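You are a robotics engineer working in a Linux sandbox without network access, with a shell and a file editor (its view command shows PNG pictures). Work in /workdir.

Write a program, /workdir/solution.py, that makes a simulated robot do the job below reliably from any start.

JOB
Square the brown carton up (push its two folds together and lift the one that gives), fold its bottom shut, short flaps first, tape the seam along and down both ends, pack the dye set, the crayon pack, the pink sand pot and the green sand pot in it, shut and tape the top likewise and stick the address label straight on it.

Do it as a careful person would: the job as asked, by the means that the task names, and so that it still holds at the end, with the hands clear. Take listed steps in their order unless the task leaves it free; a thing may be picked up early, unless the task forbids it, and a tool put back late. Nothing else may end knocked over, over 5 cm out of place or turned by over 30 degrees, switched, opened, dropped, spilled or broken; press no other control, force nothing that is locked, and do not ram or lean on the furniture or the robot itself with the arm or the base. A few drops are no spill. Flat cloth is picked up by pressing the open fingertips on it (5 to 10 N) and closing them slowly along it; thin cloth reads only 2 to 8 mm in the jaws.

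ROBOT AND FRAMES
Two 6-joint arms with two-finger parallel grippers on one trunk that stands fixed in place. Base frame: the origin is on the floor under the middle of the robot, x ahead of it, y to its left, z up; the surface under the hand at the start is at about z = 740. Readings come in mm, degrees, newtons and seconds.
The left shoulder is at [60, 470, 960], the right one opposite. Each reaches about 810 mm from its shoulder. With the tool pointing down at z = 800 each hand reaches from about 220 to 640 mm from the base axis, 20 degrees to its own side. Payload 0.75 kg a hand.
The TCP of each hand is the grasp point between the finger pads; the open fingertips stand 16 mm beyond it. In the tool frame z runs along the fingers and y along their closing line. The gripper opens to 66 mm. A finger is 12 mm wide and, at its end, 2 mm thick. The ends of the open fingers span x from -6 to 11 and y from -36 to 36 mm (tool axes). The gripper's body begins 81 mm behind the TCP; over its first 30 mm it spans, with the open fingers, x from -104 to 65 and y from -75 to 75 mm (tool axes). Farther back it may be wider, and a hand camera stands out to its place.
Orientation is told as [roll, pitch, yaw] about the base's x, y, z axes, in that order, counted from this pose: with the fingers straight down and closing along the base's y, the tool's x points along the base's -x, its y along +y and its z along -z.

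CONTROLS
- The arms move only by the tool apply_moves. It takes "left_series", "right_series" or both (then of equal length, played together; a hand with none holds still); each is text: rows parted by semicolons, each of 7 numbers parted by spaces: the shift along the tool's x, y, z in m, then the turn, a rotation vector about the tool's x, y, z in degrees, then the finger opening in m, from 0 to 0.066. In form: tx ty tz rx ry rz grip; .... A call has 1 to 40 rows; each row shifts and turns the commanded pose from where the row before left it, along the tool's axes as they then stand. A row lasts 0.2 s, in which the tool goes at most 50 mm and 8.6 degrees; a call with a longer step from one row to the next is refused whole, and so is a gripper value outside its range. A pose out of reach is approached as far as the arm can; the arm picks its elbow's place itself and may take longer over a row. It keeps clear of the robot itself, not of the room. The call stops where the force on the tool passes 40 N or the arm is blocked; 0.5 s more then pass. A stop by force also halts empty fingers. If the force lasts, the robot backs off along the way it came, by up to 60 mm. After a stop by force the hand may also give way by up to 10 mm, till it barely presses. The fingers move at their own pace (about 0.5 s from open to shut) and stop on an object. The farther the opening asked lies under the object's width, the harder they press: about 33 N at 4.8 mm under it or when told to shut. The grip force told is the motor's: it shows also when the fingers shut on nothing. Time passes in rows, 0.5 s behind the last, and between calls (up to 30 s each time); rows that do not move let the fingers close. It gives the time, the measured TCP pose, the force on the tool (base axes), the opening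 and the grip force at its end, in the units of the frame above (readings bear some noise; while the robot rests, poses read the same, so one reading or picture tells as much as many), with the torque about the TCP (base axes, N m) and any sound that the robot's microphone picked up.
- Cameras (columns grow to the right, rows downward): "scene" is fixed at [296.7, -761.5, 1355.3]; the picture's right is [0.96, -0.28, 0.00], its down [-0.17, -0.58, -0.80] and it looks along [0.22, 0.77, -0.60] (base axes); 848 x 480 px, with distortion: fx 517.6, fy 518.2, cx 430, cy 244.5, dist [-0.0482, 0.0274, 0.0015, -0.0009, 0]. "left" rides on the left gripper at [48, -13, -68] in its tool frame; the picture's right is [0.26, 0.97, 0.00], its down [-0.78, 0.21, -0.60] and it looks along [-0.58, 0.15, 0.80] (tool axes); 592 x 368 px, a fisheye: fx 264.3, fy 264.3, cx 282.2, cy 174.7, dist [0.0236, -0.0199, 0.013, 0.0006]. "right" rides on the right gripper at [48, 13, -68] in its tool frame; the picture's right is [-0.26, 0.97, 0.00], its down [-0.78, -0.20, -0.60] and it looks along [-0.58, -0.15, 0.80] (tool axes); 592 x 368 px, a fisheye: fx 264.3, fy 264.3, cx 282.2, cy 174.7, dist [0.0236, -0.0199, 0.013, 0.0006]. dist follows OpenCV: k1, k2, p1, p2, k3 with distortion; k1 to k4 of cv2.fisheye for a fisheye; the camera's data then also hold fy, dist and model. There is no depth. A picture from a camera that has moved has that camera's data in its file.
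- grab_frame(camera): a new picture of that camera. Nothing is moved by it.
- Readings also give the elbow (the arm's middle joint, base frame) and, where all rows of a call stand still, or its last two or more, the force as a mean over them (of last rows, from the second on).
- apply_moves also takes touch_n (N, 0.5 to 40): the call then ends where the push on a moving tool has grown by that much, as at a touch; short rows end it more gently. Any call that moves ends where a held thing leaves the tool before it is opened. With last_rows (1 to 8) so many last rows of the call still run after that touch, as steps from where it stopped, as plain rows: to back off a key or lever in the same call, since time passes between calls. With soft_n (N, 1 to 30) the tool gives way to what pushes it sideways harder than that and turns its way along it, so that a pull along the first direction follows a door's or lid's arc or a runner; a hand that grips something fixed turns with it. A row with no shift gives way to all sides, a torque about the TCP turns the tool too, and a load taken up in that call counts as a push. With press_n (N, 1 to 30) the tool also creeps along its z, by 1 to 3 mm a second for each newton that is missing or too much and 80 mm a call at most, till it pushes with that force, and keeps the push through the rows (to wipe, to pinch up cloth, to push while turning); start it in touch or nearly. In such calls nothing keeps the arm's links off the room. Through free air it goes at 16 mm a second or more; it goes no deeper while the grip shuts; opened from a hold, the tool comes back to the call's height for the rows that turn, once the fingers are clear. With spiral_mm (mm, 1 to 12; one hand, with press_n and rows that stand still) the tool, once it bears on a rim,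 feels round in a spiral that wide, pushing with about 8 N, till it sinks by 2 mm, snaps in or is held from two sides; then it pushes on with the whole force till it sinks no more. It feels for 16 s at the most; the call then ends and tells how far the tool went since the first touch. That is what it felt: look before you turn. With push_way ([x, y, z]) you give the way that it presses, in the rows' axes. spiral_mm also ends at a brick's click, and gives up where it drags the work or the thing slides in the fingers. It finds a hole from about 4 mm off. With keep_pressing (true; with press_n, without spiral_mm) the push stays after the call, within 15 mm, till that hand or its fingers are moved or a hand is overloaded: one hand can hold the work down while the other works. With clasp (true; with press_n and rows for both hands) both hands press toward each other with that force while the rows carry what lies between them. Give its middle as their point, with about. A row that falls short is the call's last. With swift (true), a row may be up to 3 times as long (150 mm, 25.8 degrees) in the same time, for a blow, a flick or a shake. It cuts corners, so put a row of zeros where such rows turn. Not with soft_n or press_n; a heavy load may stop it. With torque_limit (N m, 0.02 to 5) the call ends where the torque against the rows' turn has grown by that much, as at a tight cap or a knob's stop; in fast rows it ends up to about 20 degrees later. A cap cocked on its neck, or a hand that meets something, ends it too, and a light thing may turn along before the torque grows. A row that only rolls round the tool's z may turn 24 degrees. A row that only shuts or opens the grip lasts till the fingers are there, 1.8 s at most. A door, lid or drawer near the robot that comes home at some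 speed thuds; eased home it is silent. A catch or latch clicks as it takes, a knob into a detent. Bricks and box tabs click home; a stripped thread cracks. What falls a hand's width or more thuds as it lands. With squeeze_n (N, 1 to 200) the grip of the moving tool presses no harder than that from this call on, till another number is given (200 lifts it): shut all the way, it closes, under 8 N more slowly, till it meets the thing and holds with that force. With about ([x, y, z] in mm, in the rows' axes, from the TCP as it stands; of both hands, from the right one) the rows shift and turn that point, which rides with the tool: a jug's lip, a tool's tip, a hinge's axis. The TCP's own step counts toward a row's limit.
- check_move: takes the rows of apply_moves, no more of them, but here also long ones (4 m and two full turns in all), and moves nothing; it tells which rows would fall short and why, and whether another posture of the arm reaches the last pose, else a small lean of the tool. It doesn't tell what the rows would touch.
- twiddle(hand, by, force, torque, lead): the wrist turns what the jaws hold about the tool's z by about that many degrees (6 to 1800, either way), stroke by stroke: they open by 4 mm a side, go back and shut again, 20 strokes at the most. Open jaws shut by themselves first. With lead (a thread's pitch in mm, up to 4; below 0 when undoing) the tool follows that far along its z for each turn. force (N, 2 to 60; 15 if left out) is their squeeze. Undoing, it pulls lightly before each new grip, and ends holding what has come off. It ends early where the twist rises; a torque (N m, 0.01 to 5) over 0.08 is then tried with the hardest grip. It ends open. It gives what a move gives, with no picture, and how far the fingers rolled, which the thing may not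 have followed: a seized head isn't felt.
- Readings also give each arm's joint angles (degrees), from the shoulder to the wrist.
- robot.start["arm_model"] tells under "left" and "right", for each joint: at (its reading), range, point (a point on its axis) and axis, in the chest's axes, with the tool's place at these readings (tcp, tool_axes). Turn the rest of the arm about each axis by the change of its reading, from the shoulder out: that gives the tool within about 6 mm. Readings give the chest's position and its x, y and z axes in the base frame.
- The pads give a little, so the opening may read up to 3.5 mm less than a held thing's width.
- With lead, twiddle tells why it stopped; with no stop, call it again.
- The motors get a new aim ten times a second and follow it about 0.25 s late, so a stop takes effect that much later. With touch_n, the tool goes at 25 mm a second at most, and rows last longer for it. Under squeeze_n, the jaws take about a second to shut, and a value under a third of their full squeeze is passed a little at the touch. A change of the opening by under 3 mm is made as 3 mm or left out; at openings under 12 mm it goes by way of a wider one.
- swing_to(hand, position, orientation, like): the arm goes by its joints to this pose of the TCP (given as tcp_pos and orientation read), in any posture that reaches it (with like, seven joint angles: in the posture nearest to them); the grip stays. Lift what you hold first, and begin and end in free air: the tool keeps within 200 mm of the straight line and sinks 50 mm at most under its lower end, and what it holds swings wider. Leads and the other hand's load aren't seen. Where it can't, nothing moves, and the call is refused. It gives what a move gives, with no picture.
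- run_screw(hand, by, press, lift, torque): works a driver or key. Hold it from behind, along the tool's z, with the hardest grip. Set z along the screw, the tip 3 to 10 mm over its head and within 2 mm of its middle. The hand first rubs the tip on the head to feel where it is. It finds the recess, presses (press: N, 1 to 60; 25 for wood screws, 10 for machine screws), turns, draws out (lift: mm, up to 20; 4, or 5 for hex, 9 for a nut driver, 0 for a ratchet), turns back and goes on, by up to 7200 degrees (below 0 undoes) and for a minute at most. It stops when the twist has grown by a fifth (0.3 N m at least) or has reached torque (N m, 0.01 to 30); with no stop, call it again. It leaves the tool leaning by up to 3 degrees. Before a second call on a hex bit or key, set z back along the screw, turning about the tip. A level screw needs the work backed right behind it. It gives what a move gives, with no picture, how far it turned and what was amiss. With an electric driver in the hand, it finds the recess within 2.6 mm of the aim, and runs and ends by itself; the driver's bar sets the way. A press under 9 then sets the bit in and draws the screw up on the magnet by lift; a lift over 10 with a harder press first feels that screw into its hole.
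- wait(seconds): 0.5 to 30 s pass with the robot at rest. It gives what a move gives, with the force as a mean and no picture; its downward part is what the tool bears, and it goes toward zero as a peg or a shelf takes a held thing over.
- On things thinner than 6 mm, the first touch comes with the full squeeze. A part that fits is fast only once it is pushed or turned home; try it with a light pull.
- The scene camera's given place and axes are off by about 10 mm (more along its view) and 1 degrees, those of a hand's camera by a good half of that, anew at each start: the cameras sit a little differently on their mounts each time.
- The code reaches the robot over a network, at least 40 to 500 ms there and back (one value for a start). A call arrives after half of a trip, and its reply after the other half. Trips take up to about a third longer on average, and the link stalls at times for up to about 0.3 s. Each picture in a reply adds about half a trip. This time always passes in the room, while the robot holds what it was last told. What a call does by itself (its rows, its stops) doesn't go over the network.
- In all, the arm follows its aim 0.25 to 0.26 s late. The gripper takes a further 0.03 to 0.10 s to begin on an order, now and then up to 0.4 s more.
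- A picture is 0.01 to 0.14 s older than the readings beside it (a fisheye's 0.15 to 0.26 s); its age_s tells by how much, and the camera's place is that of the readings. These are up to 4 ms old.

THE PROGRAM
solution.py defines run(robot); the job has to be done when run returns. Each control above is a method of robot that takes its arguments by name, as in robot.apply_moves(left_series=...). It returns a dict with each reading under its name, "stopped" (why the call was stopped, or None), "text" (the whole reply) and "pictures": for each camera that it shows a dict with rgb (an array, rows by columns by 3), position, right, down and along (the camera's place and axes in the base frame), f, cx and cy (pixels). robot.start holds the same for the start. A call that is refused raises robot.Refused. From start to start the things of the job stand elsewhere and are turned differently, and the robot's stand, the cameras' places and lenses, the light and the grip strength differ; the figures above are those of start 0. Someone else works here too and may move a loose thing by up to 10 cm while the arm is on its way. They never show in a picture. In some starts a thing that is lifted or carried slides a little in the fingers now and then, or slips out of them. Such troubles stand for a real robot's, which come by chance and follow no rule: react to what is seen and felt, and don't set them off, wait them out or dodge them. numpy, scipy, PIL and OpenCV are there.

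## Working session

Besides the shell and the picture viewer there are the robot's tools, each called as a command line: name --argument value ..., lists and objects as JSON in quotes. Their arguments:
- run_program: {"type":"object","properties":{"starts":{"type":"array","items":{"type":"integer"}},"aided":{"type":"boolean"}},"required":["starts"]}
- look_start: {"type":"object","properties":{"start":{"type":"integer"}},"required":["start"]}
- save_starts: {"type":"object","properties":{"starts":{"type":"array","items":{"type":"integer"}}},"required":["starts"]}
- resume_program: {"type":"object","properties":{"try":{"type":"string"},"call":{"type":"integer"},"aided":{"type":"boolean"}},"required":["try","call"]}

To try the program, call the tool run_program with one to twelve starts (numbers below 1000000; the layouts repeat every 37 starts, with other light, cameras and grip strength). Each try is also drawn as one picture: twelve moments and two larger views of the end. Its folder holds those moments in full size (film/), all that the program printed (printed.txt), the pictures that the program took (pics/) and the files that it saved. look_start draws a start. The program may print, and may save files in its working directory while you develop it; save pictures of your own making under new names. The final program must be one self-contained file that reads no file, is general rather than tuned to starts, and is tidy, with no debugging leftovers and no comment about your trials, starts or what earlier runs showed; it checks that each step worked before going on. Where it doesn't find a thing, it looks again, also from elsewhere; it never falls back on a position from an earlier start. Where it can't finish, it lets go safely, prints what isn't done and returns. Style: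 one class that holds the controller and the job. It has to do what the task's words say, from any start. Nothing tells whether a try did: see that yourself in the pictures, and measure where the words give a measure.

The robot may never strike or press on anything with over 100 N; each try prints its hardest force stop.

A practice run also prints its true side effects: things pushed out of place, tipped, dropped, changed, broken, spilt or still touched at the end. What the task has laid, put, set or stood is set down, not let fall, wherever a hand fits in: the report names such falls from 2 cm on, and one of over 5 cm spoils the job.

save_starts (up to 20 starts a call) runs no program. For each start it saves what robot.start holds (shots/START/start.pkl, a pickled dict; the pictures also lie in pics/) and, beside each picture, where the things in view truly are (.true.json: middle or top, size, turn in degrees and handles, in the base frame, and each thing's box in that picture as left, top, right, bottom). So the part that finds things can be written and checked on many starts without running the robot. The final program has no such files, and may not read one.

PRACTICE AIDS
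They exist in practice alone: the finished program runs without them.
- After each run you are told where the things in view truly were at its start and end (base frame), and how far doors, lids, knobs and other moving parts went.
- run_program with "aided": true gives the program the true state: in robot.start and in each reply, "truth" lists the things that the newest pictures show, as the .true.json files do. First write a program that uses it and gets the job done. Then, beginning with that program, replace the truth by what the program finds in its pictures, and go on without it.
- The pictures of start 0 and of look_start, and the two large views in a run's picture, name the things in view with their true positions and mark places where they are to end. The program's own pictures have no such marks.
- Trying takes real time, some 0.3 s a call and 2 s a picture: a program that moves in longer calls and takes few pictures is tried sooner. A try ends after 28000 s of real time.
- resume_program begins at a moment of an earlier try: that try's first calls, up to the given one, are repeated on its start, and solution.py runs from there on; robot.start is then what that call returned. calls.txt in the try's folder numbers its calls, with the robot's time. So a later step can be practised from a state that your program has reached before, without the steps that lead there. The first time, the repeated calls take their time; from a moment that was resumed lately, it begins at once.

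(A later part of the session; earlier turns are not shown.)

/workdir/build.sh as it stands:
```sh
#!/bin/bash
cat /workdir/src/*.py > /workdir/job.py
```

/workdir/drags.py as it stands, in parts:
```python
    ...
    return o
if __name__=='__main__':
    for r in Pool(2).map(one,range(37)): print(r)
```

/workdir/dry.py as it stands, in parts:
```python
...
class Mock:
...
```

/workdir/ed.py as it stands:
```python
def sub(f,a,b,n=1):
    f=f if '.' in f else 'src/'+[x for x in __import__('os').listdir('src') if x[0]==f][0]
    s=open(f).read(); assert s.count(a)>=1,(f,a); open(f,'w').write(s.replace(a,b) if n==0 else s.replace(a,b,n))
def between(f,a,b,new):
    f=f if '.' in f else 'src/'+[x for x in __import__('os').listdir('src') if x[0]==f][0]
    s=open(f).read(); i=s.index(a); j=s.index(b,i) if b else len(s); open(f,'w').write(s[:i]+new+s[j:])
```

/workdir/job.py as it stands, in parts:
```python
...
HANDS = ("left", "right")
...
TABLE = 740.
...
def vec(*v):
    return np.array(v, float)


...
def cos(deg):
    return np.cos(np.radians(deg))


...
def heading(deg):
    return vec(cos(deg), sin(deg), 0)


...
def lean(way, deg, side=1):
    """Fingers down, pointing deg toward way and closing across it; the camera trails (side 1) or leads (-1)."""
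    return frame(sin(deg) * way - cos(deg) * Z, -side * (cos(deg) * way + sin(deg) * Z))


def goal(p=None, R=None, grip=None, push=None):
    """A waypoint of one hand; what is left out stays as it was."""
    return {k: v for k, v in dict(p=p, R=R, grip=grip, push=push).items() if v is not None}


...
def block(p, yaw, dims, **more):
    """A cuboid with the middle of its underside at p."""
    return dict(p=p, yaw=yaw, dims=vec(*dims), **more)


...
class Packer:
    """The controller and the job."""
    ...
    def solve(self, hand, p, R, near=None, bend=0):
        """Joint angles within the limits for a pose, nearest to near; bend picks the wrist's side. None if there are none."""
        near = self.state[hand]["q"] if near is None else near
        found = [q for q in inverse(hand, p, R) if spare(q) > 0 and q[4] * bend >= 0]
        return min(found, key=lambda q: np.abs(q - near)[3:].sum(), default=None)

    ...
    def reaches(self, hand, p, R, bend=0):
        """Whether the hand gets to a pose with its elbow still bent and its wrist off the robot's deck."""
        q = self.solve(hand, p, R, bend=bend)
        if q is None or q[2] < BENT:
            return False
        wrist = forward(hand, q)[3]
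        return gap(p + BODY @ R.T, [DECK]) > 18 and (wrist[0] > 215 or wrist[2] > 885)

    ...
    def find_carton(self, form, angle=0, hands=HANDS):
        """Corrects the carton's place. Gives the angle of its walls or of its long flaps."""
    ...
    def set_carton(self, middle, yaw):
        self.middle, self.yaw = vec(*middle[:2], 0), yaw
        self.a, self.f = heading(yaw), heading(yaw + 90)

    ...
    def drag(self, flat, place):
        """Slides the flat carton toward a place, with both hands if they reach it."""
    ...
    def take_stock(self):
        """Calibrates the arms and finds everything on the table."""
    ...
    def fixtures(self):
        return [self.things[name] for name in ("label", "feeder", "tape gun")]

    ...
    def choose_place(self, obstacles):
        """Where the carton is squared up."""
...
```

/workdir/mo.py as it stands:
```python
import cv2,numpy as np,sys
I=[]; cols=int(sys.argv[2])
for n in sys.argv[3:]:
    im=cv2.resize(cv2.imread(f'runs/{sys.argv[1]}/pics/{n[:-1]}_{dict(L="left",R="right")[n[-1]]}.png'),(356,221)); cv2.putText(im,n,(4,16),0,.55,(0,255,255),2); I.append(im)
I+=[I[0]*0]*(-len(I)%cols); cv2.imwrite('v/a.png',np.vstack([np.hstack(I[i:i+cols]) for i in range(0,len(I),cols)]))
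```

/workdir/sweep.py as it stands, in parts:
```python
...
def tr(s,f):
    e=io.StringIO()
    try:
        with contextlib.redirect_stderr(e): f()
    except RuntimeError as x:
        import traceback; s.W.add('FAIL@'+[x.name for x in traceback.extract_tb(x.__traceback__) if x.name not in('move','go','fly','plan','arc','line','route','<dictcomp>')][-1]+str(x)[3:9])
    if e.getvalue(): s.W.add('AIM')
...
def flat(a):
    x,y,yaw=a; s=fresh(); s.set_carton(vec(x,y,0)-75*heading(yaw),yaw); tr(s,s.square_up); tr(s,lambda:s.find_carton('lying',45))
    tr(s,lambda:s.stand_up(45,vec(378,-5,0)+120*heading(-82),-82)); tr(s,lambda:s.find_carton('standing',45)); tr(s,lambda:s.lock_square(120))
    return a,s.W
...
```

```bash
cd /workdir && export OMP_NUM_THREADS=1 && python3 - <<'EOF'
from ed import *
between('g','    def drag(self','        self.slide(hands, on)\n','''    def drag(self, flat, place):
        """Slides the flat carton toward a place, with both hands if they reach it in any way: one alone hardly turns it."""
        def on(hand, t, lift):
            swing, k = skew + by * (t - .5), 1 if hand == "right" else -1
            p = flat["p"] + t * (place["p"] - flat["p"]) + k * spread * heading(swing - 90) + (10 + lift) * Z
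            return goal(p, lean(heading(swing + 55 * k), 20), 66)

        hands, by = HANDS, np.clip(place["yaw"] - flat["yaw"], -45, 45)
        for skew in np.linspace(0, .4 * abs(by), 4):
            spread = 97 / max(abs(cos(flat["yaw"] + by / 2 - skew)), .65)
            if all(self.reaches("left", g["p"], g["R"]) for g in (on("left", t, 0) for t in (0, .5, 1))):
                break
        else:
            hands, skew, spread = HANDS[1:], 0, 0
''')
EOF
bash build.sh; sed -n 486,520p runs/106_start374/calls.txt | tr '\n' ';'; ls runs/106_start374/pics | grep png | sort -n | sed -n 110,125p | tr '\n' ' '
cat > drags3.py <<'EOF'
from drags import *
def one(a):
    P,d,y=a
    s=D(Mock('4')); s.W=set(); s.take_stock(); place=block(vec(*P[:2],TABLE),P[2],(374,244,13)); f={**place,'p':place['p']+(*d,0),'yaw':y}
    s.set_carton(f['p']-75*heading(y),y); got=[]
    def slide(hands,on):
        got.append((len(hands),[np.round(on(h,0,0)['p'][:2]) for h in hands])); Packer.slide(s,hands,on); 
        got.append([np.round(s.solve(h,g['p'],g['R'],bend=1)) for h in hands[-1:] for g in (on(h,0,0),on(h,1,0))])
    s.slide=slide
    with contextlib.redirect_stdout(io.StringIO()): tr(s,lambda:s.find_carton('lying',2)); s.W=set(); tr(s,lambda:s.drag(f,place))
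    return f"{P} {d} {y} {got} {sorted(s.W)}".replace('array','')
if __name__=='__main__':
    for r in Pool(2).map(one,[(P,d,y) for P in ((380,-200,-90),(380,-180,-83)) for d in ((5,16),(24,6)) for y in (13,4,0,-10,-23,-41,-67)]): print(r)
EOF
DRY=1 python3 drags3.py
```

```text
486 1046.1 s apply_moves;487 1047.1 s swing_to;488 1047.9 s swing_to;489 1051.5 s apply_moves;490 1052.7 s apply_moves;491 1055.6 s apply_moves;492 1055.8 s grab_frame;493 1056.0 s grab_frame;494 1057.2 s apply_moves;495 1059.1 s apply_moves;496 1059.2 s grab_frame;497 1059.5 s grab_frame;498 1060.9 s apply_moves;499 1063.9 s apply_moves;500 1064.0 s grab_frame;501 1064.3 s grab_frame;502 1066.2 s apply_moves;503 1069.2 s apply_moves;504 1071.8 s apply_moves;505 1074.8 s apply_moves;506 1076.8 s apply_moves;507 1077.7 s apply_moves;508 1080.2 s apply_moves;509 1080.4 s grab_frame;510 1080.6 s grab_frame;511 1081.6 s apply_moves;512 1084.6 s apply_moves;513 1086.0 s apply_moves;514 1087.7 s apply_moves;515 1089.8 s apply_moves;516 1092.3 s apply_moves;517 1094.4 s apply_moves;518 1096.2 s apply_moves;519 1098.7 s apply_moves;520 1102.2 s apply_moves;483_left.png 484_right.png 492_left.png 493_right.png 502_left.png 503_right.png 511_left.png 512_right.png 520_left.png 521_right.png 530_left.png 531_right.png 545_left.png 546_right.png 549_left.png 550_right.png (380, -200, -90) (5, 16) 13 [(2, [([326., -98.]), ([ 444., -270.])]), [([ 18.,  32., 108.,  32.,  38., -96.]), ([ 25.,  18., 138.,  51.,   8., -69.])]] ['left LIMIT@slide', 'right SINGULAR@slide']
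(380, -200, -90) (5, 16) 4 [(2, [([321., -91.]), ([ 449., -277.])]), [([ 17.,  32., 107.,  32.,  39., -97.]), ([ 24.,  18., 139.,  55.,   9., -74.])]] ['right SINGULAR@slide']
(380, -200, -90) (5, 16) 0 [(2, [([318., -87.]), ([ 452., -281.])]), [([ 16.,  33., 107.,  31.,  39., -97.]), ([ 23.,  17., 139.,  57.,   9., -78.])]] ['right SINGULAR@slide']
(380, -200, -90) (5, 16) -10 [(2, [([326., -75.]), ([ 444., -293.])]), [([ 15.,  30., 111.,  33.,  35., -95.]), ([ 25.,  16., 143.,  66.,   5., -79.])]] ['left LIMIT@slide', 'right SINGULAR@slide']
(380, -200, -90) (5, 16) -23 [(2, [([314., -53.]), ([ 456., -315.])]), [([ 12.,  31., 110.,  32.,  37., -97.]), ([  20.,   14.,  146.,   84.,    6., -101.])]] ['right SINGULAR@slide']
(380, -200, -90) (5, 16) -41 [(2, [([328., -46.]), ([ 442., -322.])]), [([ 12.,  29., 115.,  35.,  33., -95.]), ([  25.,   13.,  149.,  123.,    3., -130.])]] ['left LIMIT@slide', 'right SINGULAR@slide']
(380, -200, -90) (5, 16) -67 [(2, [([355., -38.]), ([ 415., -330.])]), [([ 12.,  24., 125.,  41.,  25., -91.]), ([ 17.,  16., 143.,  70.,   9., -95.])]] ['right SINGULAR@slide']
(380, -200, -90) (24, 6) 13 [(1, [([ 404., -194.])]), [([ 32.,  30., 112.,  32.,  27., -73.]), ([ 42.,  25., 122., -14.,  13.,  22.])]] []
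(380, -200, -90) (24, 6) 4 [(2, [([ 340., -101.]), ([ 468., -287.])]), [([ 15.,  34., 103.,  30.,  41., -97.]), ([ 24.,  18., 139.,  55.,   9., -74.])]] ['left LIMIT@slide', 'right SINGULAR@slide']
(380, -200, -90) (24, 6) 0 [(2, [([337., -97.]), ([ 471., -291.])]), [([ 14.,  35., 103.,  30.,  41., -98.]), ([ 23.,  17., 139.,  57.,   9., -78.])]] ['right SINGULAR@slide']
(380, -200, -90) (24, 6) -10 [(2, [([345., -85.]), ([ 463., -303.])]), [([ 13.,  32., 107.,  32.,  38., -95.]), ([ 25.,  16., 143.,  66.,   5., -79.])]] ['left LIMIT@slide', 'right SINGULAR@slide']
(380, -200, -90) (24, 6) -23 [(2, [([333., -63.]), ([ 475., -325.])]), [([ 10.,  33., 105.,  31.,  40., -97.]), ([  20.,   14.,  146.,   84.,    6., -101.])]] ['right SINGULAR@slide']
(380, -200, -90) (24, 6) -41 [(2, [([347., -56.]), ([ 461., -332.])]), [([ 10.,  31., 111.,  33.,  35., -95.]), ([  25.,   13.,  149.,  123.,    3., -130.])]] ['left LIMIT@slide', 'right SINGULAR@slide']
(380, -200, -90) (24, 6) -67 [(2, [([374., -48.]), ([ 434., -340.])]), [([ 10.,  26., 121.,  39.,  27., -90.]), ([ 17.,  16., 143.,  70.,   9., -95.])]] ['right SINGULAR@slide']
(380, -180, -83) (5, 16) 13 [(2, [([337., -76.]), ([ 433., -252.])]), [([ 22.,  31., 111.,  33.,  33., -89.]), ([ 32.,  18., 137.,  24.,   5., -30.])]] ['right SINGULAR@slide']
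(380, -180, -83) (5, 16) 4 [(2, [([334., -70.]), ([ 436., -258.])]), [([ 21.,  31., 110.,  33.,  34., -90.]), ([ 31.,  18., 138.,  30.,   5., -36.])]] ['right SINGULAR@slide']
(380, -180, -83) (5, 16) 0 [(2, [([332., -67.]), ([ 438., -261.])]), [([ 20.,  31., 110.,  33.,  34., -90.]), ([ 31.,  18., 139.,  34.,   5., -41.])]] ['right SINGULAR@slide']
(380, -180, -83) (5, 16) -10 [(2, [([341., -58.]), ([ 429., -270.])]), [([ 20.,  29., 115.,  35.,  30., -87.]), ([ 34.,  17., 141., -12.,   2.,  13.])]] ['left LIMIT@slide', 'right SINGULAR@slide']
(380, -180, -83) (5, 16) -23 [(2, [([332., -36.]), ([ 438., -292.])]), [([ 16.,  29., 114.,  35.,  32., -90.]), ([ 31.,  15., 145.,  70.,   1., -72.])]] ['right SINGULAR@slide']
(380, -180, -83) (5, 16) -41 [(2, [([332., -25.]), ([ 438., -303.])]), [([ 15.,  28., 115.,  35.,  31., -91.]), ([  28.,   14.,  146.,  101.,    2., -107.])]] ['right SINGULAR@slide']
(380, -180, -83) (5, 16) -67 [(2, [([364., -16.]), ([ 406., -312.])]), [([ 16.,  23., 126.,  42.,  22., -85.]), ([ 20.,  17., 140.,  60.,  10., -86.])]] []
(380, -180, -83) (24, 6) 13 [(2, [([356., -86.]), ([ 452., -262.])]), [([ 19.,  32., 107.,  32.,  36., -89.]), ([ 32.,  18., 137.,  24.,   5., -30.])]] ['right SINGULAR@slide']
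(380, -180, -83) (24, 6) 4 [(2, [([353., -80.]), ([ 455., -268.])]), [([ 18.,  33., 107.,  32.,  36., -90.]), ([ 31.,  18., 138.,  30.,   5., -36.])]] ['right SINGULAR@slide']
(380, -180, -83) (24, 6) 0 [(2, [([351., -77.]), ([ 457., -271.])]), [([ 18.,  33., 107.,  32.,  36., -91.]), ([ 31.,  18., 139.,  34.,   5., -41.])]] ['right SINGULAR@slide']
(380, -180, -83) (24, 6) -10 [(2, [([360., -68.]), ([ 448., -280.])]), [([ 18.,  30., 111.,  33.,  33., -87.]), ([ 34.,  17., 141., -12.,   2.,  13.])]] ['left LIMIT@slide', 'right SINGULAR@slide']
(380, -180, -83) (24, 6) -23 [(2, [([351., -46.]), ([ 457., -302.])]), [([ 14.,  31., 110.,  33.,  34., -90.]), ([ 31.,  15., 145.,  70.,   1., -72.])]] ['right SINGULAR@slide']
(380, -180, -83) (24, 6) -41 [(2, [([351., -35.]), ([ 457., -313.])]), [([ 13.,  30., 111.,  34.,  34., -91.]), ([  28.,   14.,  146.,  101.,    2., -107.])]] ['right SINGULAR@slide']
(380, -180, -83) (24, 6) -67 [(2, [([383., -26.]), ([ 425., -322.])]), [([ 14.,  25., 123.,  40.,  24., -84.]), ([ 20.,  17., 140.,  60.,  10., -86.])]] []
```

```bash
cd /workdir && export OMP_NUM_THREADS=1 && cat > drags4.py <<'EOF'
from drags import *
def one(i):
    s=D(Mock(str(i))); s.W=set(); s.take_stock(); o=f'{i}'
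    with contextlib.redirect_stdout(io.StringIO()):
        place=s.choose_place(s.fixtures()); f=dict(s.flat); rg=np.random.default_rng(i)
        for k in range(3):
            s.set_carton(f['p']-75*heading(f['yaw']),f['yaw']); got=[]
            def slide(hands,on):
                got.append(len(hands)); Packer.slide(s,hands,on)
                got.append(round(min(s.solve('right',g['p'],g['R'],bend=1)[4] for g in (on('right',t,0) for t in (0,.5,1)))))
            s.slide=slide
            tr(s,lambda:s.find_carton('lying',2)); s.W=set(); tr(s,lambda:s.drag(f,place)); o+=f' {got}{sorted(s.W)}'
            rest=f['yaw']+np.clip(place['yaw']-f['yaw'],-45,45)*(.9 if got[0]==2 else .5)
            f={**place,'p':place['p']+rg.uniform(-20,20,3)*(1,1,0),'yaw':rest+rg.uniform(-5,5)}
    return o.replace('@slide','').replace('[]','')
if __name__=='__main__':
    for r in Pool(2).map(one,range(37)): print(r)
EOF
DRY=1 python3 drags4.py > v/o1.txt; python3 - <<'EOF'
from ed import *
sub('g','return goal(p, lean(heading(swing + 55 * k), 20), 66)','return goal(p, lean(heading(swing + 55 * k), 8 if spread and k > 0 else 20), 66)')
EOF
bash build.sh; DRY=1 python3 drags4.py > v/o2.txt; paste -d'\n' v/o1.txt v/o2.txt; DRY=1 python3 drags3.py | sed 's/\[(.*\]\] //' | tr '\n' ';'
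```

```text
0 [2, 23]['left LIMIT'] [2, 20] [2, 20]
0 [2, 32]['left LIMIT'] [2, 33] [2, 34]
1 [2, 20] [2, 19] [2, 20]
1 [2, 28] [2, 34] [2, 34]
2 [1, 15] [2, 15] [2, 20]
2 [1, 15] [2, 28] [2, 32]
3 [1, 18] [2, 15] [2, 18]
3 [1, 18] [2, 28] [2, 28]
4 [1, 15] [2, 2]['right SINGULAR'] [2, 7]['right SINGULAR']
4 [1, 15] [2, 21] [2, 21]
5 [1, 19] [2, 18] [2, 17]
5 [1, 19] [2, 35] [2, 32]
6 [1, 24] [2, 20] [2, 22]
6 [1, 24] [2, 33] [2, 34]
7 [2, 11] [2, 17] [2, 16]
7 [2, 29] [2, 34] [2, 33]
8 [2, 18] [2, 20] [2, 21]
8 [2, 28] [2, 34] [2, 34]
9 [2, 20] [2, 20] [2, 20]
9 [2, 33] [2, 36] [2, 36]
10 [1, 10]['right SINGULAR'] [2, 16] [2, 15]
10 [1, 10]['right SINGULAR'] [2, 26] [2, 25]
11 [2, 11]['left LIMIT'] [2, 18] [2, 17]
11 [2, 25]['left LIMIT'] [2, 28] [2, 28]
12 [1, 15] [2, 17] [2, 18]
12 [1, 15] [2, 29] [2, 29]
13 [2, 11] [2, 17] [2, 13]
13 [2, 21] [2, 29] [2, 26]
14 [1, 22] [2, 19] [2, 21]
14 [1, 22] [2, 31] [2, 32]
15 [2, 22] [2, 23] [2, 22]
15 [2, 37] [2, 41] [2, 39]
16 [2, 13] [2, 14] [2, 13]
16 [2, 24] [2, 30] [2, 30]
17 [2, 18] [2, 21] [2, 20]
17 [2, 28] [2, 34] [2, 33]
18 [1, 12] [2, 15] [2, 20]
18 [1, 12] [2, 28] [2, 30]
19 [1, 19] [2, 17] [2, 21]
19 [1, 19] [2, 30] [2, 32]
20 [2, 23] [2, 20] [2, 19]
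20 [2, 36] [2, 34] [2, 34]
21 [1, 22] [2, 22] [2, 21]
21 [1, 22] [2, 33] [2, 33]
22 [2, 11]['left LIMIT'] [2, 17] [2, 17]
22 [2, 27]['left LIMIT'] [2, 31] [2, 31]
23 [2, 18] [2, 18] [2, 18]
23 [2, 27] [2, 32] [2, 32]
24 [1, 10]['right SINGULAR'] [2, 15] [2, 16]
24 [1, 10]['right SINGULAR'] [2, 26] [2, 27]
25 [1, 16] [2, 14] [2, 16]
25 [1, 16] [2, 26] [2, 27]
26 [1, 20] [2, 16] [2, 23]
26 [1, 20] [2, 30] [2, 33]
27 [1, 21] [2, 21] [2, 22]
27 [1, 21] [2, 34] [2, 35]
28 [2, 18] [2, 19] [2, 17]
28 [2, 26] [2, 33] [2, 30]
29 [2, 15] [2, 16] [2, 16]
29 [2, 29] [2, 32] [2, 32]
30 [1, 20] [2, 19] [2, 19]
30 [1, 20] [2, 30] [2, 31]
31 [1, 25] [2, 21] [2, 21]
31 [1, 25] [2, 34] [2, 34]
32 [2, 16] [2, 17] [2, 18]
32 [2, 27] [2, 30] [2, 31]
33 [1, 18] [2, 16] [2, 19]
33 [1, 18] [2, 28] [2, 30]
34 [2, 17] [2, 20] [2, 20]
34 [2, 30] [2, 33] [2, 33]
35 [2, 16] [2, 17] [2, 17]
35 [2, 28] [2, 31] [2, 30]
36 [2, 17] [2, 17] [2, 18]
36 [2, 27] [2, 30] [2, 31]
(380, -200, -90) (5, 16) 13 ['left LIMIT@slide'];(380, -200, -90) (5, 16) 4 [];(380, -200, -90) (5, 16) 0 [];(380, -200, -90) (5, 16) -10 ['left LIMIT@slide'];(380, -200, -90) (5, 16) -23 [];(380, -200, -90) (5, 16) -41 ['left LIMIT@slide'];(380, -200, -90) (5, 16) -67 [];(380, -200, -90) (24, 6) 13 [];(380, -200, -90) (24, 6) 4 ['left LIMIT@slide'];(380, -200, -90) (24, 6) 0 [];(380, -200, -90) (24, 6) -10 ['left LIMIT@slide'];(380, -200, -90) (24, 6) -23 [];(380, -200, -90) (24, 6) -41 ['left LIMIT@slide'];(380, -200, -90) (24, 6) -67 [];(380, -180, -83) (5, 16) 13 [];(380, -180, -83) (5, 16) 4 [];(380, -180, -83) (5, 16) 0 [];(380, -180, -83) (5, 16) -10 ['left LIMIT@slide'];(380, -180, -83) (5, 16) -23 [];(380, -180, -83) (5, 16) -41 [];(380, -180, -83) (5, 16) -67 [];(380, -180, -83) (24, 6) 13 [];(380, -180, -83) (24, 6) 4 [];(380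, -180, -83) (24, 6) 0 [];(380, -180, -83) (24, 6) -10 ['left LIMIT@slide'];(380, -180, -83) (24, 6) -23 [];(380, -180, -83) (24, 6) -41 [];(380, -180, -83) (24, 6) -67 [];
```

```bash
cd /workdir && export OMP_NUM_THREADS=1 && cmp solution.py final_106.py && echo "solution = 106"; diff final_106.py job.py; cat src/i_pack.py; ls runs/106_start382/pics | grep png | sort -n | sed -n 40,90p | tr '\n' ' '
```

```text
solution = 106
811c811
<         """Slides the flat carton toward a place, with both hands if they reach it."""
---
>         """Slides the flat carton toward a place, with both hands if they reach it in any way: one alone hardly turns it."""
813c813
<             swing, k = by * (t - .5), 1 if hand == "right" else -1
---
>             swing, k = skew + by * (t - .5), 1 if hand == "right" else -1
815c815
<             return goal(p, lean(heading(swing + 55 * k), 20), 66)
---
>             return goal(p, lean(heading(swing + 55 * k), 8 if spread and k > 0 else 20), 66)
818,820c818,823
<         spread = 97 / max(abs(cos(flat["yaw"] + by / 2)), .65)
<         if not all(self.reaches("left", g["p"], g["R"]) for g in (on("left", t, 0) for t in (0, .5, 1))):
<             hands, spread = HANDS[1:], 0
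---
>         for skew in np.linspace(0, .4 * abs(by), 4):
>             spread = 97 / max(abs(cos(flat["yaw"] + by / 2 - skew)), .65)
>             if all(self.reaches("left", g["p"], g["R"]) for g in (on("left", t, 0) for t in (0, .5, 1))):
>                 break
>         else:
>             hands, skew, spread = HANDS[1:], 0, 0

    # ------------------------------------------------------------------ the goods

    def clasp(self, off, z, tilt, roll, push=0):
        """The waypoints of both hands, with their open fingers at the carton's end walls."""
        return [goal(self.middle - (LONG + off) * way + z * Z,
                     turn(tilt * np.cross(Z, way)) @ turn((roll - 15) * self.a) @ frame(way, Z), 66, push * way)
                for way in (self.a, -self.a)]

    def lift_carton(self):
        both = self.clasp
        self.find_carton("bottom")
        self.fly(*both(45, 900, 35, 0), over=960)
        self.move(*both(15, CLASPED, 12, 0), step=15)
        self.settle(*HANDS, tolerance=2.5)
        self.move(*zip(both(2, CLASPED, 12, 0, 2), both(2, CLASPED, 12, 0, 9)), step=5, hold=1)
        self.move(*both(2, CLASPED + 30, 8, 0, 9), step=10, spin=3)
        self.set_carton(self.middle, SEAM)
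        self.move(*both(2, 925, 0, 0, 9), step=10, spin=3)
        self.check(max(map(self.lack, HANDS)) < 20, "the carton isn't between the hands")

    def turn_over(self, middle):
        """Rolls the clasped carton over in the air and sets it on its taped bottom at middle."""
        def set_down():
            self.move(*zip(both(2, 925, 0, 180, 9), both(2, end + 50, 4, 180, 9), both(2, end + 12, 10, 180, 9)), step=12, spin=3)
            self.move(*zip(both(2, end - 1, 12, 180, 9), both(2, end - 1, 12, 180, 3), both(18, end + 3, 15, 180)), step=5)

        both, end = self.clasp, RIM["bottom"] + TABLE - CLASPED
        self.move(*zip(*[both(2, 925, 0, roll, 9) for roll in range(30, 181, 30)]), spin=5)
        self.set_carton(middle, SEAM)
        self.attempt(set_down)
        self.move(*zip(both(25, end + 50, 24, 180), both(60, 930, 40, 180)))

    def others(self, *names):
        return [thing for name, thing in self.things.items() if name not in names]

    def outline(self, u, height, margin):
        """The block that the carton takes up, shifted along its seam."""
        return block(self.spot(u, 0, TABLE), self.yaw, (2 * (LONG + margin), 2 * (WIDE + margin), height - TABLE))

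    def overhung(self, name):
        """What stands round a thing, with the free room under the label's overhanging end."""
        label = self.things["label"]
        return self.others(name, "label") + [block(label["p"] + 55 * Z, label["yaw"], (*label["dims"][:2], 20))]

    def grip_on(self, name, thing, grip, lift=0):
        """A waypoint with the open fingers round a thing's upper sides.

        The grip tells which way the hand leans from the thing's own, by how much, how far ahead of its middle, how much aside,
        and how far it draws back before it rises.
        """
        angle, tilt, shift, roll, draw = grip
        way, height = heading(thing["yaw"] + angle), max(thing["dims"][2] - (19 if "pot" in name else 17), 8.5)
        return goal(thing["p"] + (shift - draw * (lift > 0)) * way + (height + lift) * Z, turn(roll * way) @ lean(way, tilt), 66)

    def best_grip(self, name, thing, obstacles, *choices):
        """The ease, the hand and the grip of the best way to take a thing, among the given tilts, shifts, rolls and draws."""
        def worth(hand, angle, tilt, shift, roll, draw):
            if tipped or gap(rim - draw * heading(thing["yaw"] + angle), [self.things["label"]]) < 0:
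                return -99
            ease = self.ease(hand, obstacles, *[self.grip_on(name, thing, (angle, tilt, shift, roll, draw), lift) for lift in (0, 65)])
            return ease - (abs(tilt - 20) + 2 * abs(shift) * (len(choices[1]) > 1) + 8 * abs(roll) + draw) / 20 - 3 * (hand == "right")

        tipped = thing["dims"][2] > GOODS[name][2]
        rim = thing["p"] + drum(0, 0, 25, 0, 1) if "pot" in name else corners(thing, 5)
        return max((worth(hand, *grip), hand, grip)
                   for hand, grip in product(HANDS, product(range(0, 360, 20 if "pot" in name else 180), *choices)))

    def packing_grip(self, name, thing):
        gone = list(STOWED)[:list(STOWED).index(name) + 1]
        return self.best_grip(name, thing, self.others(*gone) + [self.open_carton], STOWED[name][4:5], STOWED[name][5:], (0,), (0,))

    def parking_grip(self, name, thing):
        more = [(0,), (0,)] if "pot" in name else [(-36, -20, 0, 20, 36), (-14, 0, 14)]
        best = self.best_grip(name, thing, self.others(name), (8, 18, 28, 40), *more, (0,))
        if gap(corners(thing, 5), [self.things["label"]]) < 12:
            best = max(best, self.best_grip(name, thing, self.overhung(name), (28, 40, 50), *more, (45,)))
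        return best

    def holds(self, hand):
        return self.opening(hand) > 15 and self.state[hand]["grip"] == 0

    def check_grip(self, hand, name, thing):
        """Looks whether a lifted thing sits in the fingers where it is meant to; one that keeps sitting askew is taken as it is."""
        colour, _, lies = LOOKS[name]
        self.check(self.holds(hand), f"the {name} isn't in the fingers")
        way = np.cross(self.state[hand]["R"][:, 1], Z)
        (shift,), share, _ = self.fit([self.look(hand)], colour, lambda shift: [
            thing["p"] + shift * way + part @ turn(thing["yaw"] * Z).T for part in lies[FLAT]], (0,), (3,), 1)
        self.askew[name] = 0 if abs(shift) < 12 and share > -.2 else self.askew[name] + 1
        self.check(self.askew[name] % 3 == 0, f"the {name} sits badly in the fingers")

    def bring(self, hand, end, over):
        """Carries what a hand holds to a waypoint at which it stands."""
        self.check(self.holds(hand), "the thing isn't in the fingers")
        self.fly(**{hand: self.raised(hand, goal(end["p"], end["R"]), over)}, over=over, step=25)
        self.go(hand, goal(end["p"] + 30 * Z), step=20)
        self.check(self.holds(hand), "the thing isn't in the fingers")
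        self.set_down(hand, end["p"])

    def transfer(self, name, hand, grip, end):
        """Takes a thing up and lets go of it at the waypoint end. Tells whether it got there; if not, finds it anew."""
        def pose(thing, lift=65, back=0):
            lying = {**thing, "yaw": yaw + ("pot" not in name) * wrap(thing["yaw"] - yaw, 180)}
            return self.grip_on(name, lying, grip - vec(0, 0, back, 0, 0), lift)

        def carry():
            self.go(hand, pose(found), pose(found, 5), pose(found, 0), step=10)
            self.check(self.lack(hand) < 10, f"the fingers don't get round the {name}")
            self.ease_off(hand)
            self.go(hand, goal(grip=0), hold=1)
            self.go(hand, *[goal(pose(found, lift)["p"]) for lift in (12, 60)], step=12, hold=2)
            self.check_grip(hand, name, {**found, "p": found["p"] + self.want(hand) - pose(found, 0)["p"]})
            self.bring(hand, end, over + 45 * (self.askew[name] > 0))

        yaw, over = self.things[name]["yaw"], 943 if "carton" in self.things else 865
        behind = next((back for back in (55, 30) if "pot" not in name
                       and self.ease(hand, self.others(name), pose(self.things[name], 65, back)) > -3), 0)
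        found = self.hover(hand, name, lambda thing: pose(thing, 65, behind), 950)
        if not found:
            return False
        there = self.attempt(carry)
        if not there and self.holds(hand):
            self.attempt(lambda: self.bring(hand, pose(found, .5), over))
        elif "carton" in self.things:
            there = gap(vec(self.want(hand) * (1, 1, 0) + TABLE * Z), [self.things["carton"]]) < -20 or there
        self.go(hand, goal(grip=62), hold=1)
        self.go(hand, self.raised(hand, self.state[hand], over), step=20)
        if not there:
            self.search(hand, name)
        return there

    def park(self, name, zones):
        """Moves a thing to a free place outside the zones, from which it can be packed. The right hand only passes it on to the left."""
        def handy(place):
            ease, taker, _ = (self.packing_grip if hand == "left" else self.parking_grip)(name, place)
            return ease - 8 * (taker == "right" == hand)

        ease, hand, grip = self.parking_grip(name, self.things[name])
        self.check(ease > -20, f"no hand gets at the {name}")
        others, found, best = self.others(name), [], (-np.inf, 0, None)
        for x, y, swing in product(np.arange(max(self.edges[0] + 45, 255), 690, 20), np.arange(self.edges[1] - 42, -20, -20), (0, -40, 40)):
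            place = block(vec(x, y, TABLE), bearing(vec(x, y, 0) - MIRROR[hand] * SHOULDER) + swing - grip[0], GOODS[name])
            points = corners(place, 3)
            room = min(gap(points, others) - 18, gap(points, zones if hand == "left" else zones[:1]) - 8,
                       self.edges[1] - points[:, 1].max(), points[:, 0].min() - self.edges[0])
            far = size((place["p"] - MIRROR["left"] * SHOULDER)[:2]) - (330 if "pot" in name else 460)
            if room > 0:
                found.append((min(room, 14) - abs(far) / 20 - abs(swing) / 20, len(found), place))
        for _, i, place in sorted(found)[::-1]:
            ease = self.ease(hand, others, self.grip_on(name, place, grip), self.grip_on(name, place, grip, 65))
            best = max(best, (min(max(ease, 1), handy(place)) if ease > -4 else ease, i, place))
            if best[0] > 8:
                break
        self.check(best[0] > 0, f"there is no room for the {name}")
        if self.transfer(name, hand, grip, self.grip_on(name, best[2], grip)):
            self.things[name] = best[2]

    def tug(self, name):
        """Slides a thing that no hand gets round into the open, under the shut fingertips. One that stands on edge is laid flat so."""
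        def on(shift, end, angle, tilt, t, lift):
            R = lean(heading(angle), tilt)
            return goal(thing["p"] + end * heading(thing["yaw"]) + t * shift + (thing["dims"][2] - 3) * Z + lift * R[:, 2] / R[2, 2], R, 0)

        thing, others, found = self.things[name], self.overhung(name), []
        swings = (-110, -90, -70, 70, 90, 110) if thing["dims"][2] > GOODS[name][2] else range(0, 360, 30)
        ends = (0,) if thing["dims"][0] < 60 else (-30, 0, 30)
        for shift in (70 * heading(thing["yaw"] + swing) for swing in swings):
            way = np.vstack([corners(thing, 4) + t * shift for t in (.3, .6, 1)])
            ease, hand, *hold = max((self.ease(hand, others, *[on(shift, *hold, *at) for at in ((0, 60), (0, 0), (1, 0))])
                                     - (abs(hold[0]) + hold[2]) / 20, hand, *hold)
                                    for hand, *hold in product(HANDS, ends, range(0, 360, 20), (20, 40)))
            room = min(gap(way, others), self.edges[1] - way[:, 1].max(), way[:, 0].min() - self.edges[0], 15)
            after = self.parking_grip(name, block(thing["p"] + shift, thing["yaw"], GOODS[name]))[0]
            found.append((min(ease, 2 * room) + after / 5, len(found), shift, hand, *hold))
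        worth, _, shift, hand, *hold = max(found)
        self.check(worth > -25, f"the {name} is out of reach")
        self.slide([hand], lambda _, t, lift: on(shift, *hold, t, lift))
        self.search(hand, name)

    def clear(self, names, zones):
        """Parks the first of some things that allows it; if none does, slides one to where it may."""
        self.check(any(self.attempt(lambda: self.park(name, zones)) for name in names)
                   or any(self.attempt(lambda: self.tug(name)) for name in names), "there is no room to work")

    def stowed(self, name):
        """The waypoint at which a thing is let go in the carton, clear of the short flaps' sweep."""
        u, v, base, way, tilt, shift = STOWED[name]
        place = block(self.spot(u, v, TABLE + base), self.yaw, GOODS[name])
        return {**self.grip_on(name, place, (90 * way, tilt, shift, 0, 0)), "R": turn(-u / 4 * self.f) @ lean(way * self.f, tilt)}

    def find_open(self):
        self.find_carton("open")
        self.things["carton"] = self.open_carton = self.outline(0, RIM["open"], 5)

    def pack(self, name):
        """Puts a thing in its place in the carton, by way of a handier place if it needs one."""
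        for _ in range(16):
            ease, hand, grip = self.packing_grip(name, self.things[name])
            if ease < -3:
                self.clear([name], [self.open_carton])
            elif self.transfer(name, hand, grip, self.stowed(name)):
                del self.things[name]
                return
            else:
                self.find_open()
        raise RuntimeError(f"the {name} isn't in the carton")

    def shove(self, hand, distance):
        """Pushes the packed carton along its seam, away from a hand, with its open fingers."""
        way = self.away(hand)
        p = self.spot(0, 0, 800) - (LONG + 5) * way
        self.fly(**{hand: goal(p - 25 * way + 125 * Z, lean(way, 28), 66)}, over=930)
        self.go(hand, goal(p - 20 * way), step=20)
        self.go(hand, goal(p), goal(p + distance * way, push=2 * way), step=8)
        self.go(hand, goal(p + (distance - 25) * way, push=O), goal(p + (distance - 30) * way + 130 * Z), step=20)
        self.set_carton(self.middle + distance * way, self.yaw)

    # ------------------------------------------------------------------ the label

    def edgewise(self, p, way, dip, side, slew, grip):
        """A waypoint with one finger over the other, on a plane that dips toward way, and slewed in that plane."""
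        return goal(p, frame(cos(dip) * way - sin(dip) * Z, side * np.cross(Z, way)) @ turn(slew * Y), grip)

    def peel(self, label, dip, *hold):
        """The waypoints by which a finger scoops up the label's overhanging end till the other meets it, and peels it off."""
        way = heading(label["yaw"] + 90)
        crease = label["p"] + 75 * Z - 19 * way
        ahead, up = cos(dip) * way - sin(dip) * Z, sin(dip) * way + cos(dip) * Z
        scoop = [(crease - 38 * (cos(t * dip) * way - sin(t * dip) * Z) + 21 * ahead + 17 * (1 - t) * up, 34 * (1 - t))
                 for t in np.linspace(0, 1, 4)]
        first, last = scoop[0][0] - 3 * Z, scoop[-1][0]
        path = [(first - 25 * way + 70 * Z, 34), (first - 25 * way, 34), (first, 34), *scoop[1:],
                (last - 20 * way + 20 * Z, 0), (last - 40 * way + 110 * Z, 0)]
        return [self.edgewise(p, way, dip, *hold, grip) for p, grip in path]

    def on_label(self, hand, back, up, hold=None, grip=0):
        """A waypoint over the label's place, back from the end that the hand lays first: its own, or that of the other hand."""
        way = self.away(hand)
        p = self.spot(0, -33, RIM["top"] + up) + (57 - back) * way
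        return self.edgewise(p, way, 55, *hold, grip) if hold else goal(p, lean(-way, 42), 44)

    def label_ease(self, distance, hand, dip, *hold):
        """How well a hand peels the label off, once it has pushed the carton away by a distance, and lays it."""
        path = self.peel(self.things["label"], dip, *hold)
        carton = self.outline(distance * self.away(hand) @ self.a, RIM["top"] + 3, 8)
        return min(self.ease(hand, self.others("label") + [carton], *path[:3], path[-1]) + dip / 10,
                   self.ease(hand, self.others(), *[self.on_label(hand, *at, hold) for at in ((38, 110), (84, 15), (170, 80))]) + 2,
                   self.ease(OTHER[hand], [], *[self.on_label(hand, *at) for at in ((19, 0), (104, 60))]) + 6,
                   8 * gap(corners(carton, 9), self.others()) + 64) - abs(hold[1]) / 8 - distance / 40 - 3 * (distance > 0)

    def take_label(self):
        """Peels the label off its feeder, with the carton pushed out of the way meanwhile if need be. Gives the hand and how it holds."""
        distance, hand, dip, *hold = how = max(product((0, 50, 100, 150), HANDS, (55, 48, 40, 32), (1, -1), range(-45, 46, 15)),
                                               key=lambda how: self.label_ease(*how))
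        self.check(self.label_ease(*how) > -30, "no hand gets at the label")
        waiting = self.on_label(hand, 200, 150, hold)
        if distance:
            self.shove(hand, distance)
        self.check(any(self.hover(hand, "label", lambda label: self.peel(label, dip, *hold)[0], 960) for _ in range(4)),
                   "the label isn't on its feeder")
        path = self.peel(self.things["label"], dip, *hold)
        self.go(hand, path[1], step=15)
        self.settle(hand)
        self.go(hand, path[2], step=5)
        self.go(hand, *path[3:6], step=3, hold=3)
        self.go(hand, *path[6:], step=8)
        if distance:
            self.fly(**{hand: waiting}, over=waiting["p"][2])
            self.shove(OTHER[hand], distance)
            self.find_carton("top", hands=[OTHER[hand]])
        return hand, hold

    def stick_label(self):
        """Lays the label along the front top flap, far end first; the other hand holds it down and presses it on."""
        def lay(back, up, grip=0):
            return self.on_label(hand, back, up, hold, grip)

        def press(back):
            self.go(other, goal(self.want(other) + 12 * Z, push=O), self.on_label(hand, back, 12), step=12)
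            self.go(other, {**self.on_label(hand, back, 1), "push": -4 * Z}, goal(push=-9 * Z), step=4, hold=1)

        hand, hold = self.take_label()
        other = OTHER[hand]
        self.fly(**{hand: lay(38, 110), other: self.on_label(hand, -90, 80)}, over=RIM["top"] + 125)
        self.settle(hand)
        self.go(hand, lay(38, 80), lay(58, 52), lay(76, 30), lay(84, 15), step=6)
        self.go(other, self.on_label(hand, 10, 15), step=15)
        self.settle(other)
        press(19)
        press(50)
        self.go(hand, lay(86, 15, 12), hold=2)
        self.go(hand, lay(102, 9, 12), lay(135, 12, 12), lay(170, 80, 12), step=5)
        for back in (70, 86, 104):
            press(back)
        self.go(other, goal(self.want(other) + 60 * Z, push=O), step=15)

    def label(self):
        """Sticks the label on and looks whether it sits straight; tries anew if it has stayed on its feeder."""
        def shape(u, v, yaw):
            return [self.spot(u, v, RIM["top"]) + box(-57, 57, -38, 38, 0, 1) @ turn((self.yaw + yaw) * Z).T]

        for _ in range(3):
            self.find_carton("top")
            if not self.attempt(self.stick_label):
                self.let_go()
            views = self.look_at(self.spot(0, 0, RIM["top"] - 40))
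            (_, _, yaw), share, _ = self.fit(views, "white", shape, (0, -33, 0), (2, 2, 1))
            if share > .2:
                return self.check(abs(yaw) < 12, "the label isn't straight")
            self.check(self.locate(views, "label", 25), "the label is neither on the carton nor on its feeder")
        raise RuntimeError("the label doesn't come off its feeder")
164_left.png 169_left.png 179_left.png 180_right.png 189_left.png 190_right.png 210_left.png 211_right.png 222_left.png 223_right.png 292_left.png 293_right.png 300_left.png 301_right.png 310_right.png 318_left.png 351_left.png 352_right.png 362_left.png 363_right.png 370_right.png 377_left.png 408_left.png 409_right.png 423_left.png 424_right.png 427_left.png 431_left.png 440_left.png 445_left.png 454_left.png 458_left.png 468_left.png 472_left.png 487_left.png 488_right.png 536_left.png 537_right.png 545_left.png 546_right.png 553_right.png 560_left.png 589_left.png 590_right.png 600_left.png 601_right.png 608_right.png 615_left.png 644_right.png 647_left.png 648_right.png 
```

```bash
cd /workdir && export OMP_NUM_THREADS=1 && python3 mo.py 106_start382 4 423L 424R 427L 431L 440L 445L 454L 458L 468L 472L 487L 488R; ls runs/106_start382/pics | grep png | sort -n | sed -n 18,42p | tr '\n' ' '; grep -n "" runs/106_start374/calls.txt | sed -n 76,100p | tr '\n' ';'
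```

```text
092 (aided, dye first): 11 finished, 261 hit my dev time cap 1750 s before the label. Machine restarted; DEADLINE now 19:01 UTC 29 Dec
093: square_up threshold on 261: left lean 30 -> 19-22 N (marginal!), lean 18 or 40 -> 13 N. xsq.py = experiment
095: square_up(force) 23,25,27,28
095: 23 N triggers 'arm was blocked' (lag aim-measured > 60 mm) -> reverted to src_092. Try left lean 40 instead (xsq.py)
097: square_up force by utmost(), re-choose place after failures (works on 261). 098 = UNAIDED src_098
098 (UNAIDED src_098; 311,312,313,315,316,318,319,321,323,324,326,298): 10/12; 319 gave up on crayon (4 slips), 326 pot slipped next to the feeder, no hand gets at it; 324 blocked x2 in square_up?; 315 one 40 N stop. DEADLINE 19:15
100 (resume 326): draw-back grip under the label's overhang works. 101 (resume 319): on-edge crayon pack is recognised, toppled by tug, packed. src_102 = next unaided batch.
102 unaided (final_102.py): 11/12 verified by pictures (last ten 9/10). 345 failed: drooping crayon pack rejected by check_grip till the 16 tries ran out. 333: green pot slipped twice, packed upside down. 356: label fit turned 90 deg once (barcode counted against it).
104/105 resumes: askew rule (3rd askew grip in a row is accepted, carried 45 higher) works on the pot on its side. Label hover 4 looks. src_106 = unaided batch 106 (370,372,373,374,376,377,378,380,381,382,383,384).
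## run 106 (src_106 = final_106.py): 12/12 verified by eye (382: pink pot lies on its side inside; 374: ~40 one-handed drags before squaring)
```

View /workdir/v/a.png

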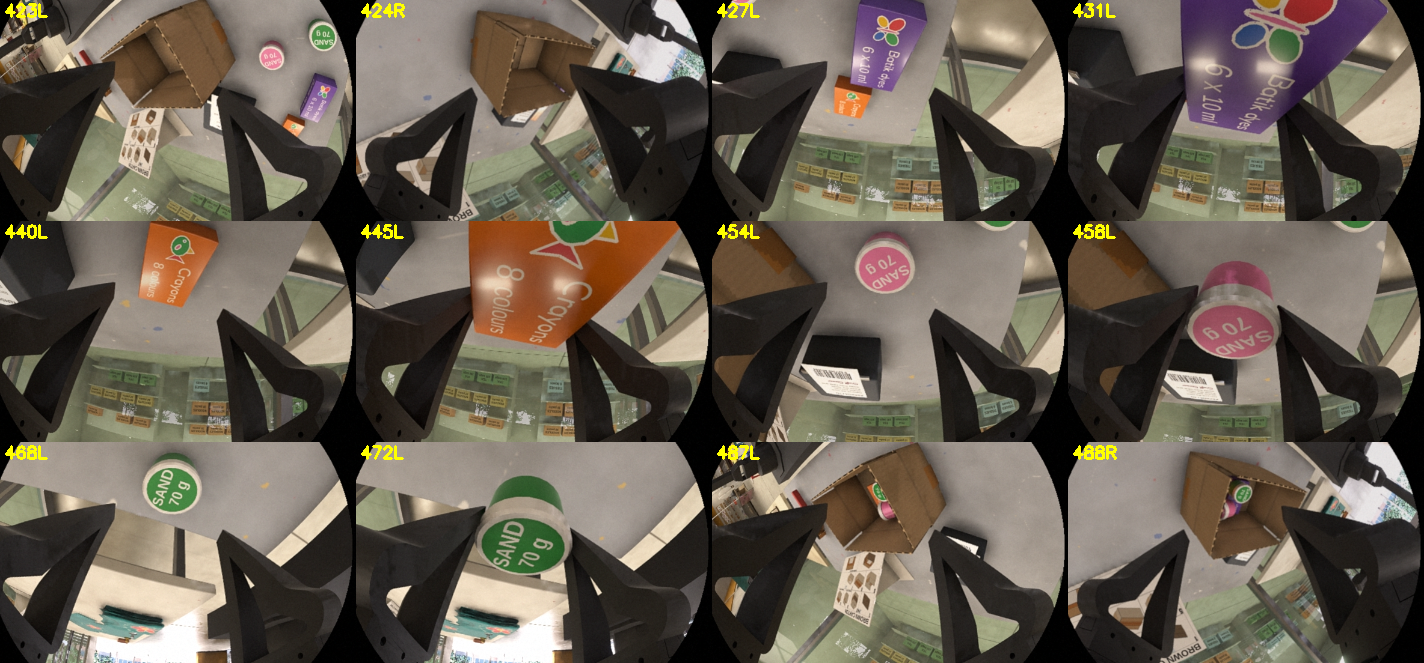

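```bash
cd /workdir && export OMP_NUM_THREADS=1 && DRY=1 JIT=1 python3 plan.py 2 4 7 11 22 25 33 2>&1 | cut -c1-330; awk 'length>140' job.py | wc -l; python3 -m pyflakes job.py 2>&1 | head; rm -rf src_107; cp -r src src_107; cp job.py solution.py
```

```text
4 PLACE [ 488. -203.   13.] -> [ 380. -180.  -83.] STATION [350. -50.   0.] 50 -50 parks 3 14s right DECK@stand_up
7 PLACE [403.  -30.5 -55. ] -> [400. -60. -90.] STATION [380. -10.   0.] 30 -30 parks 2 11s right DECK@stand_up
11 PLACE [ 379. -255.  -57.] -> [ 420. -200.  -83.] STATION [350. -50.   0.] 50 80 parks 5 17s 
22 PLACE [ 436. -236.  -67.] -> [ 420. -140.  -90.] STATION [380. -10.   0.] 30 -30 parks 3 13s left LIMIT@slide
25 PLACE [ 474. -288.  -56.] -> [ 400. -180.  -83.] STATION [350. -50.   0.] 50 -50 parks 4 15s 
33 PLACE [ 549.5 -300.5  -55.5] -> [ 420. -180.  -83.] STATION [370. -10.   0.] 20 -20 parks 4 14s 
0
python3.13: No module named pyflakes
```

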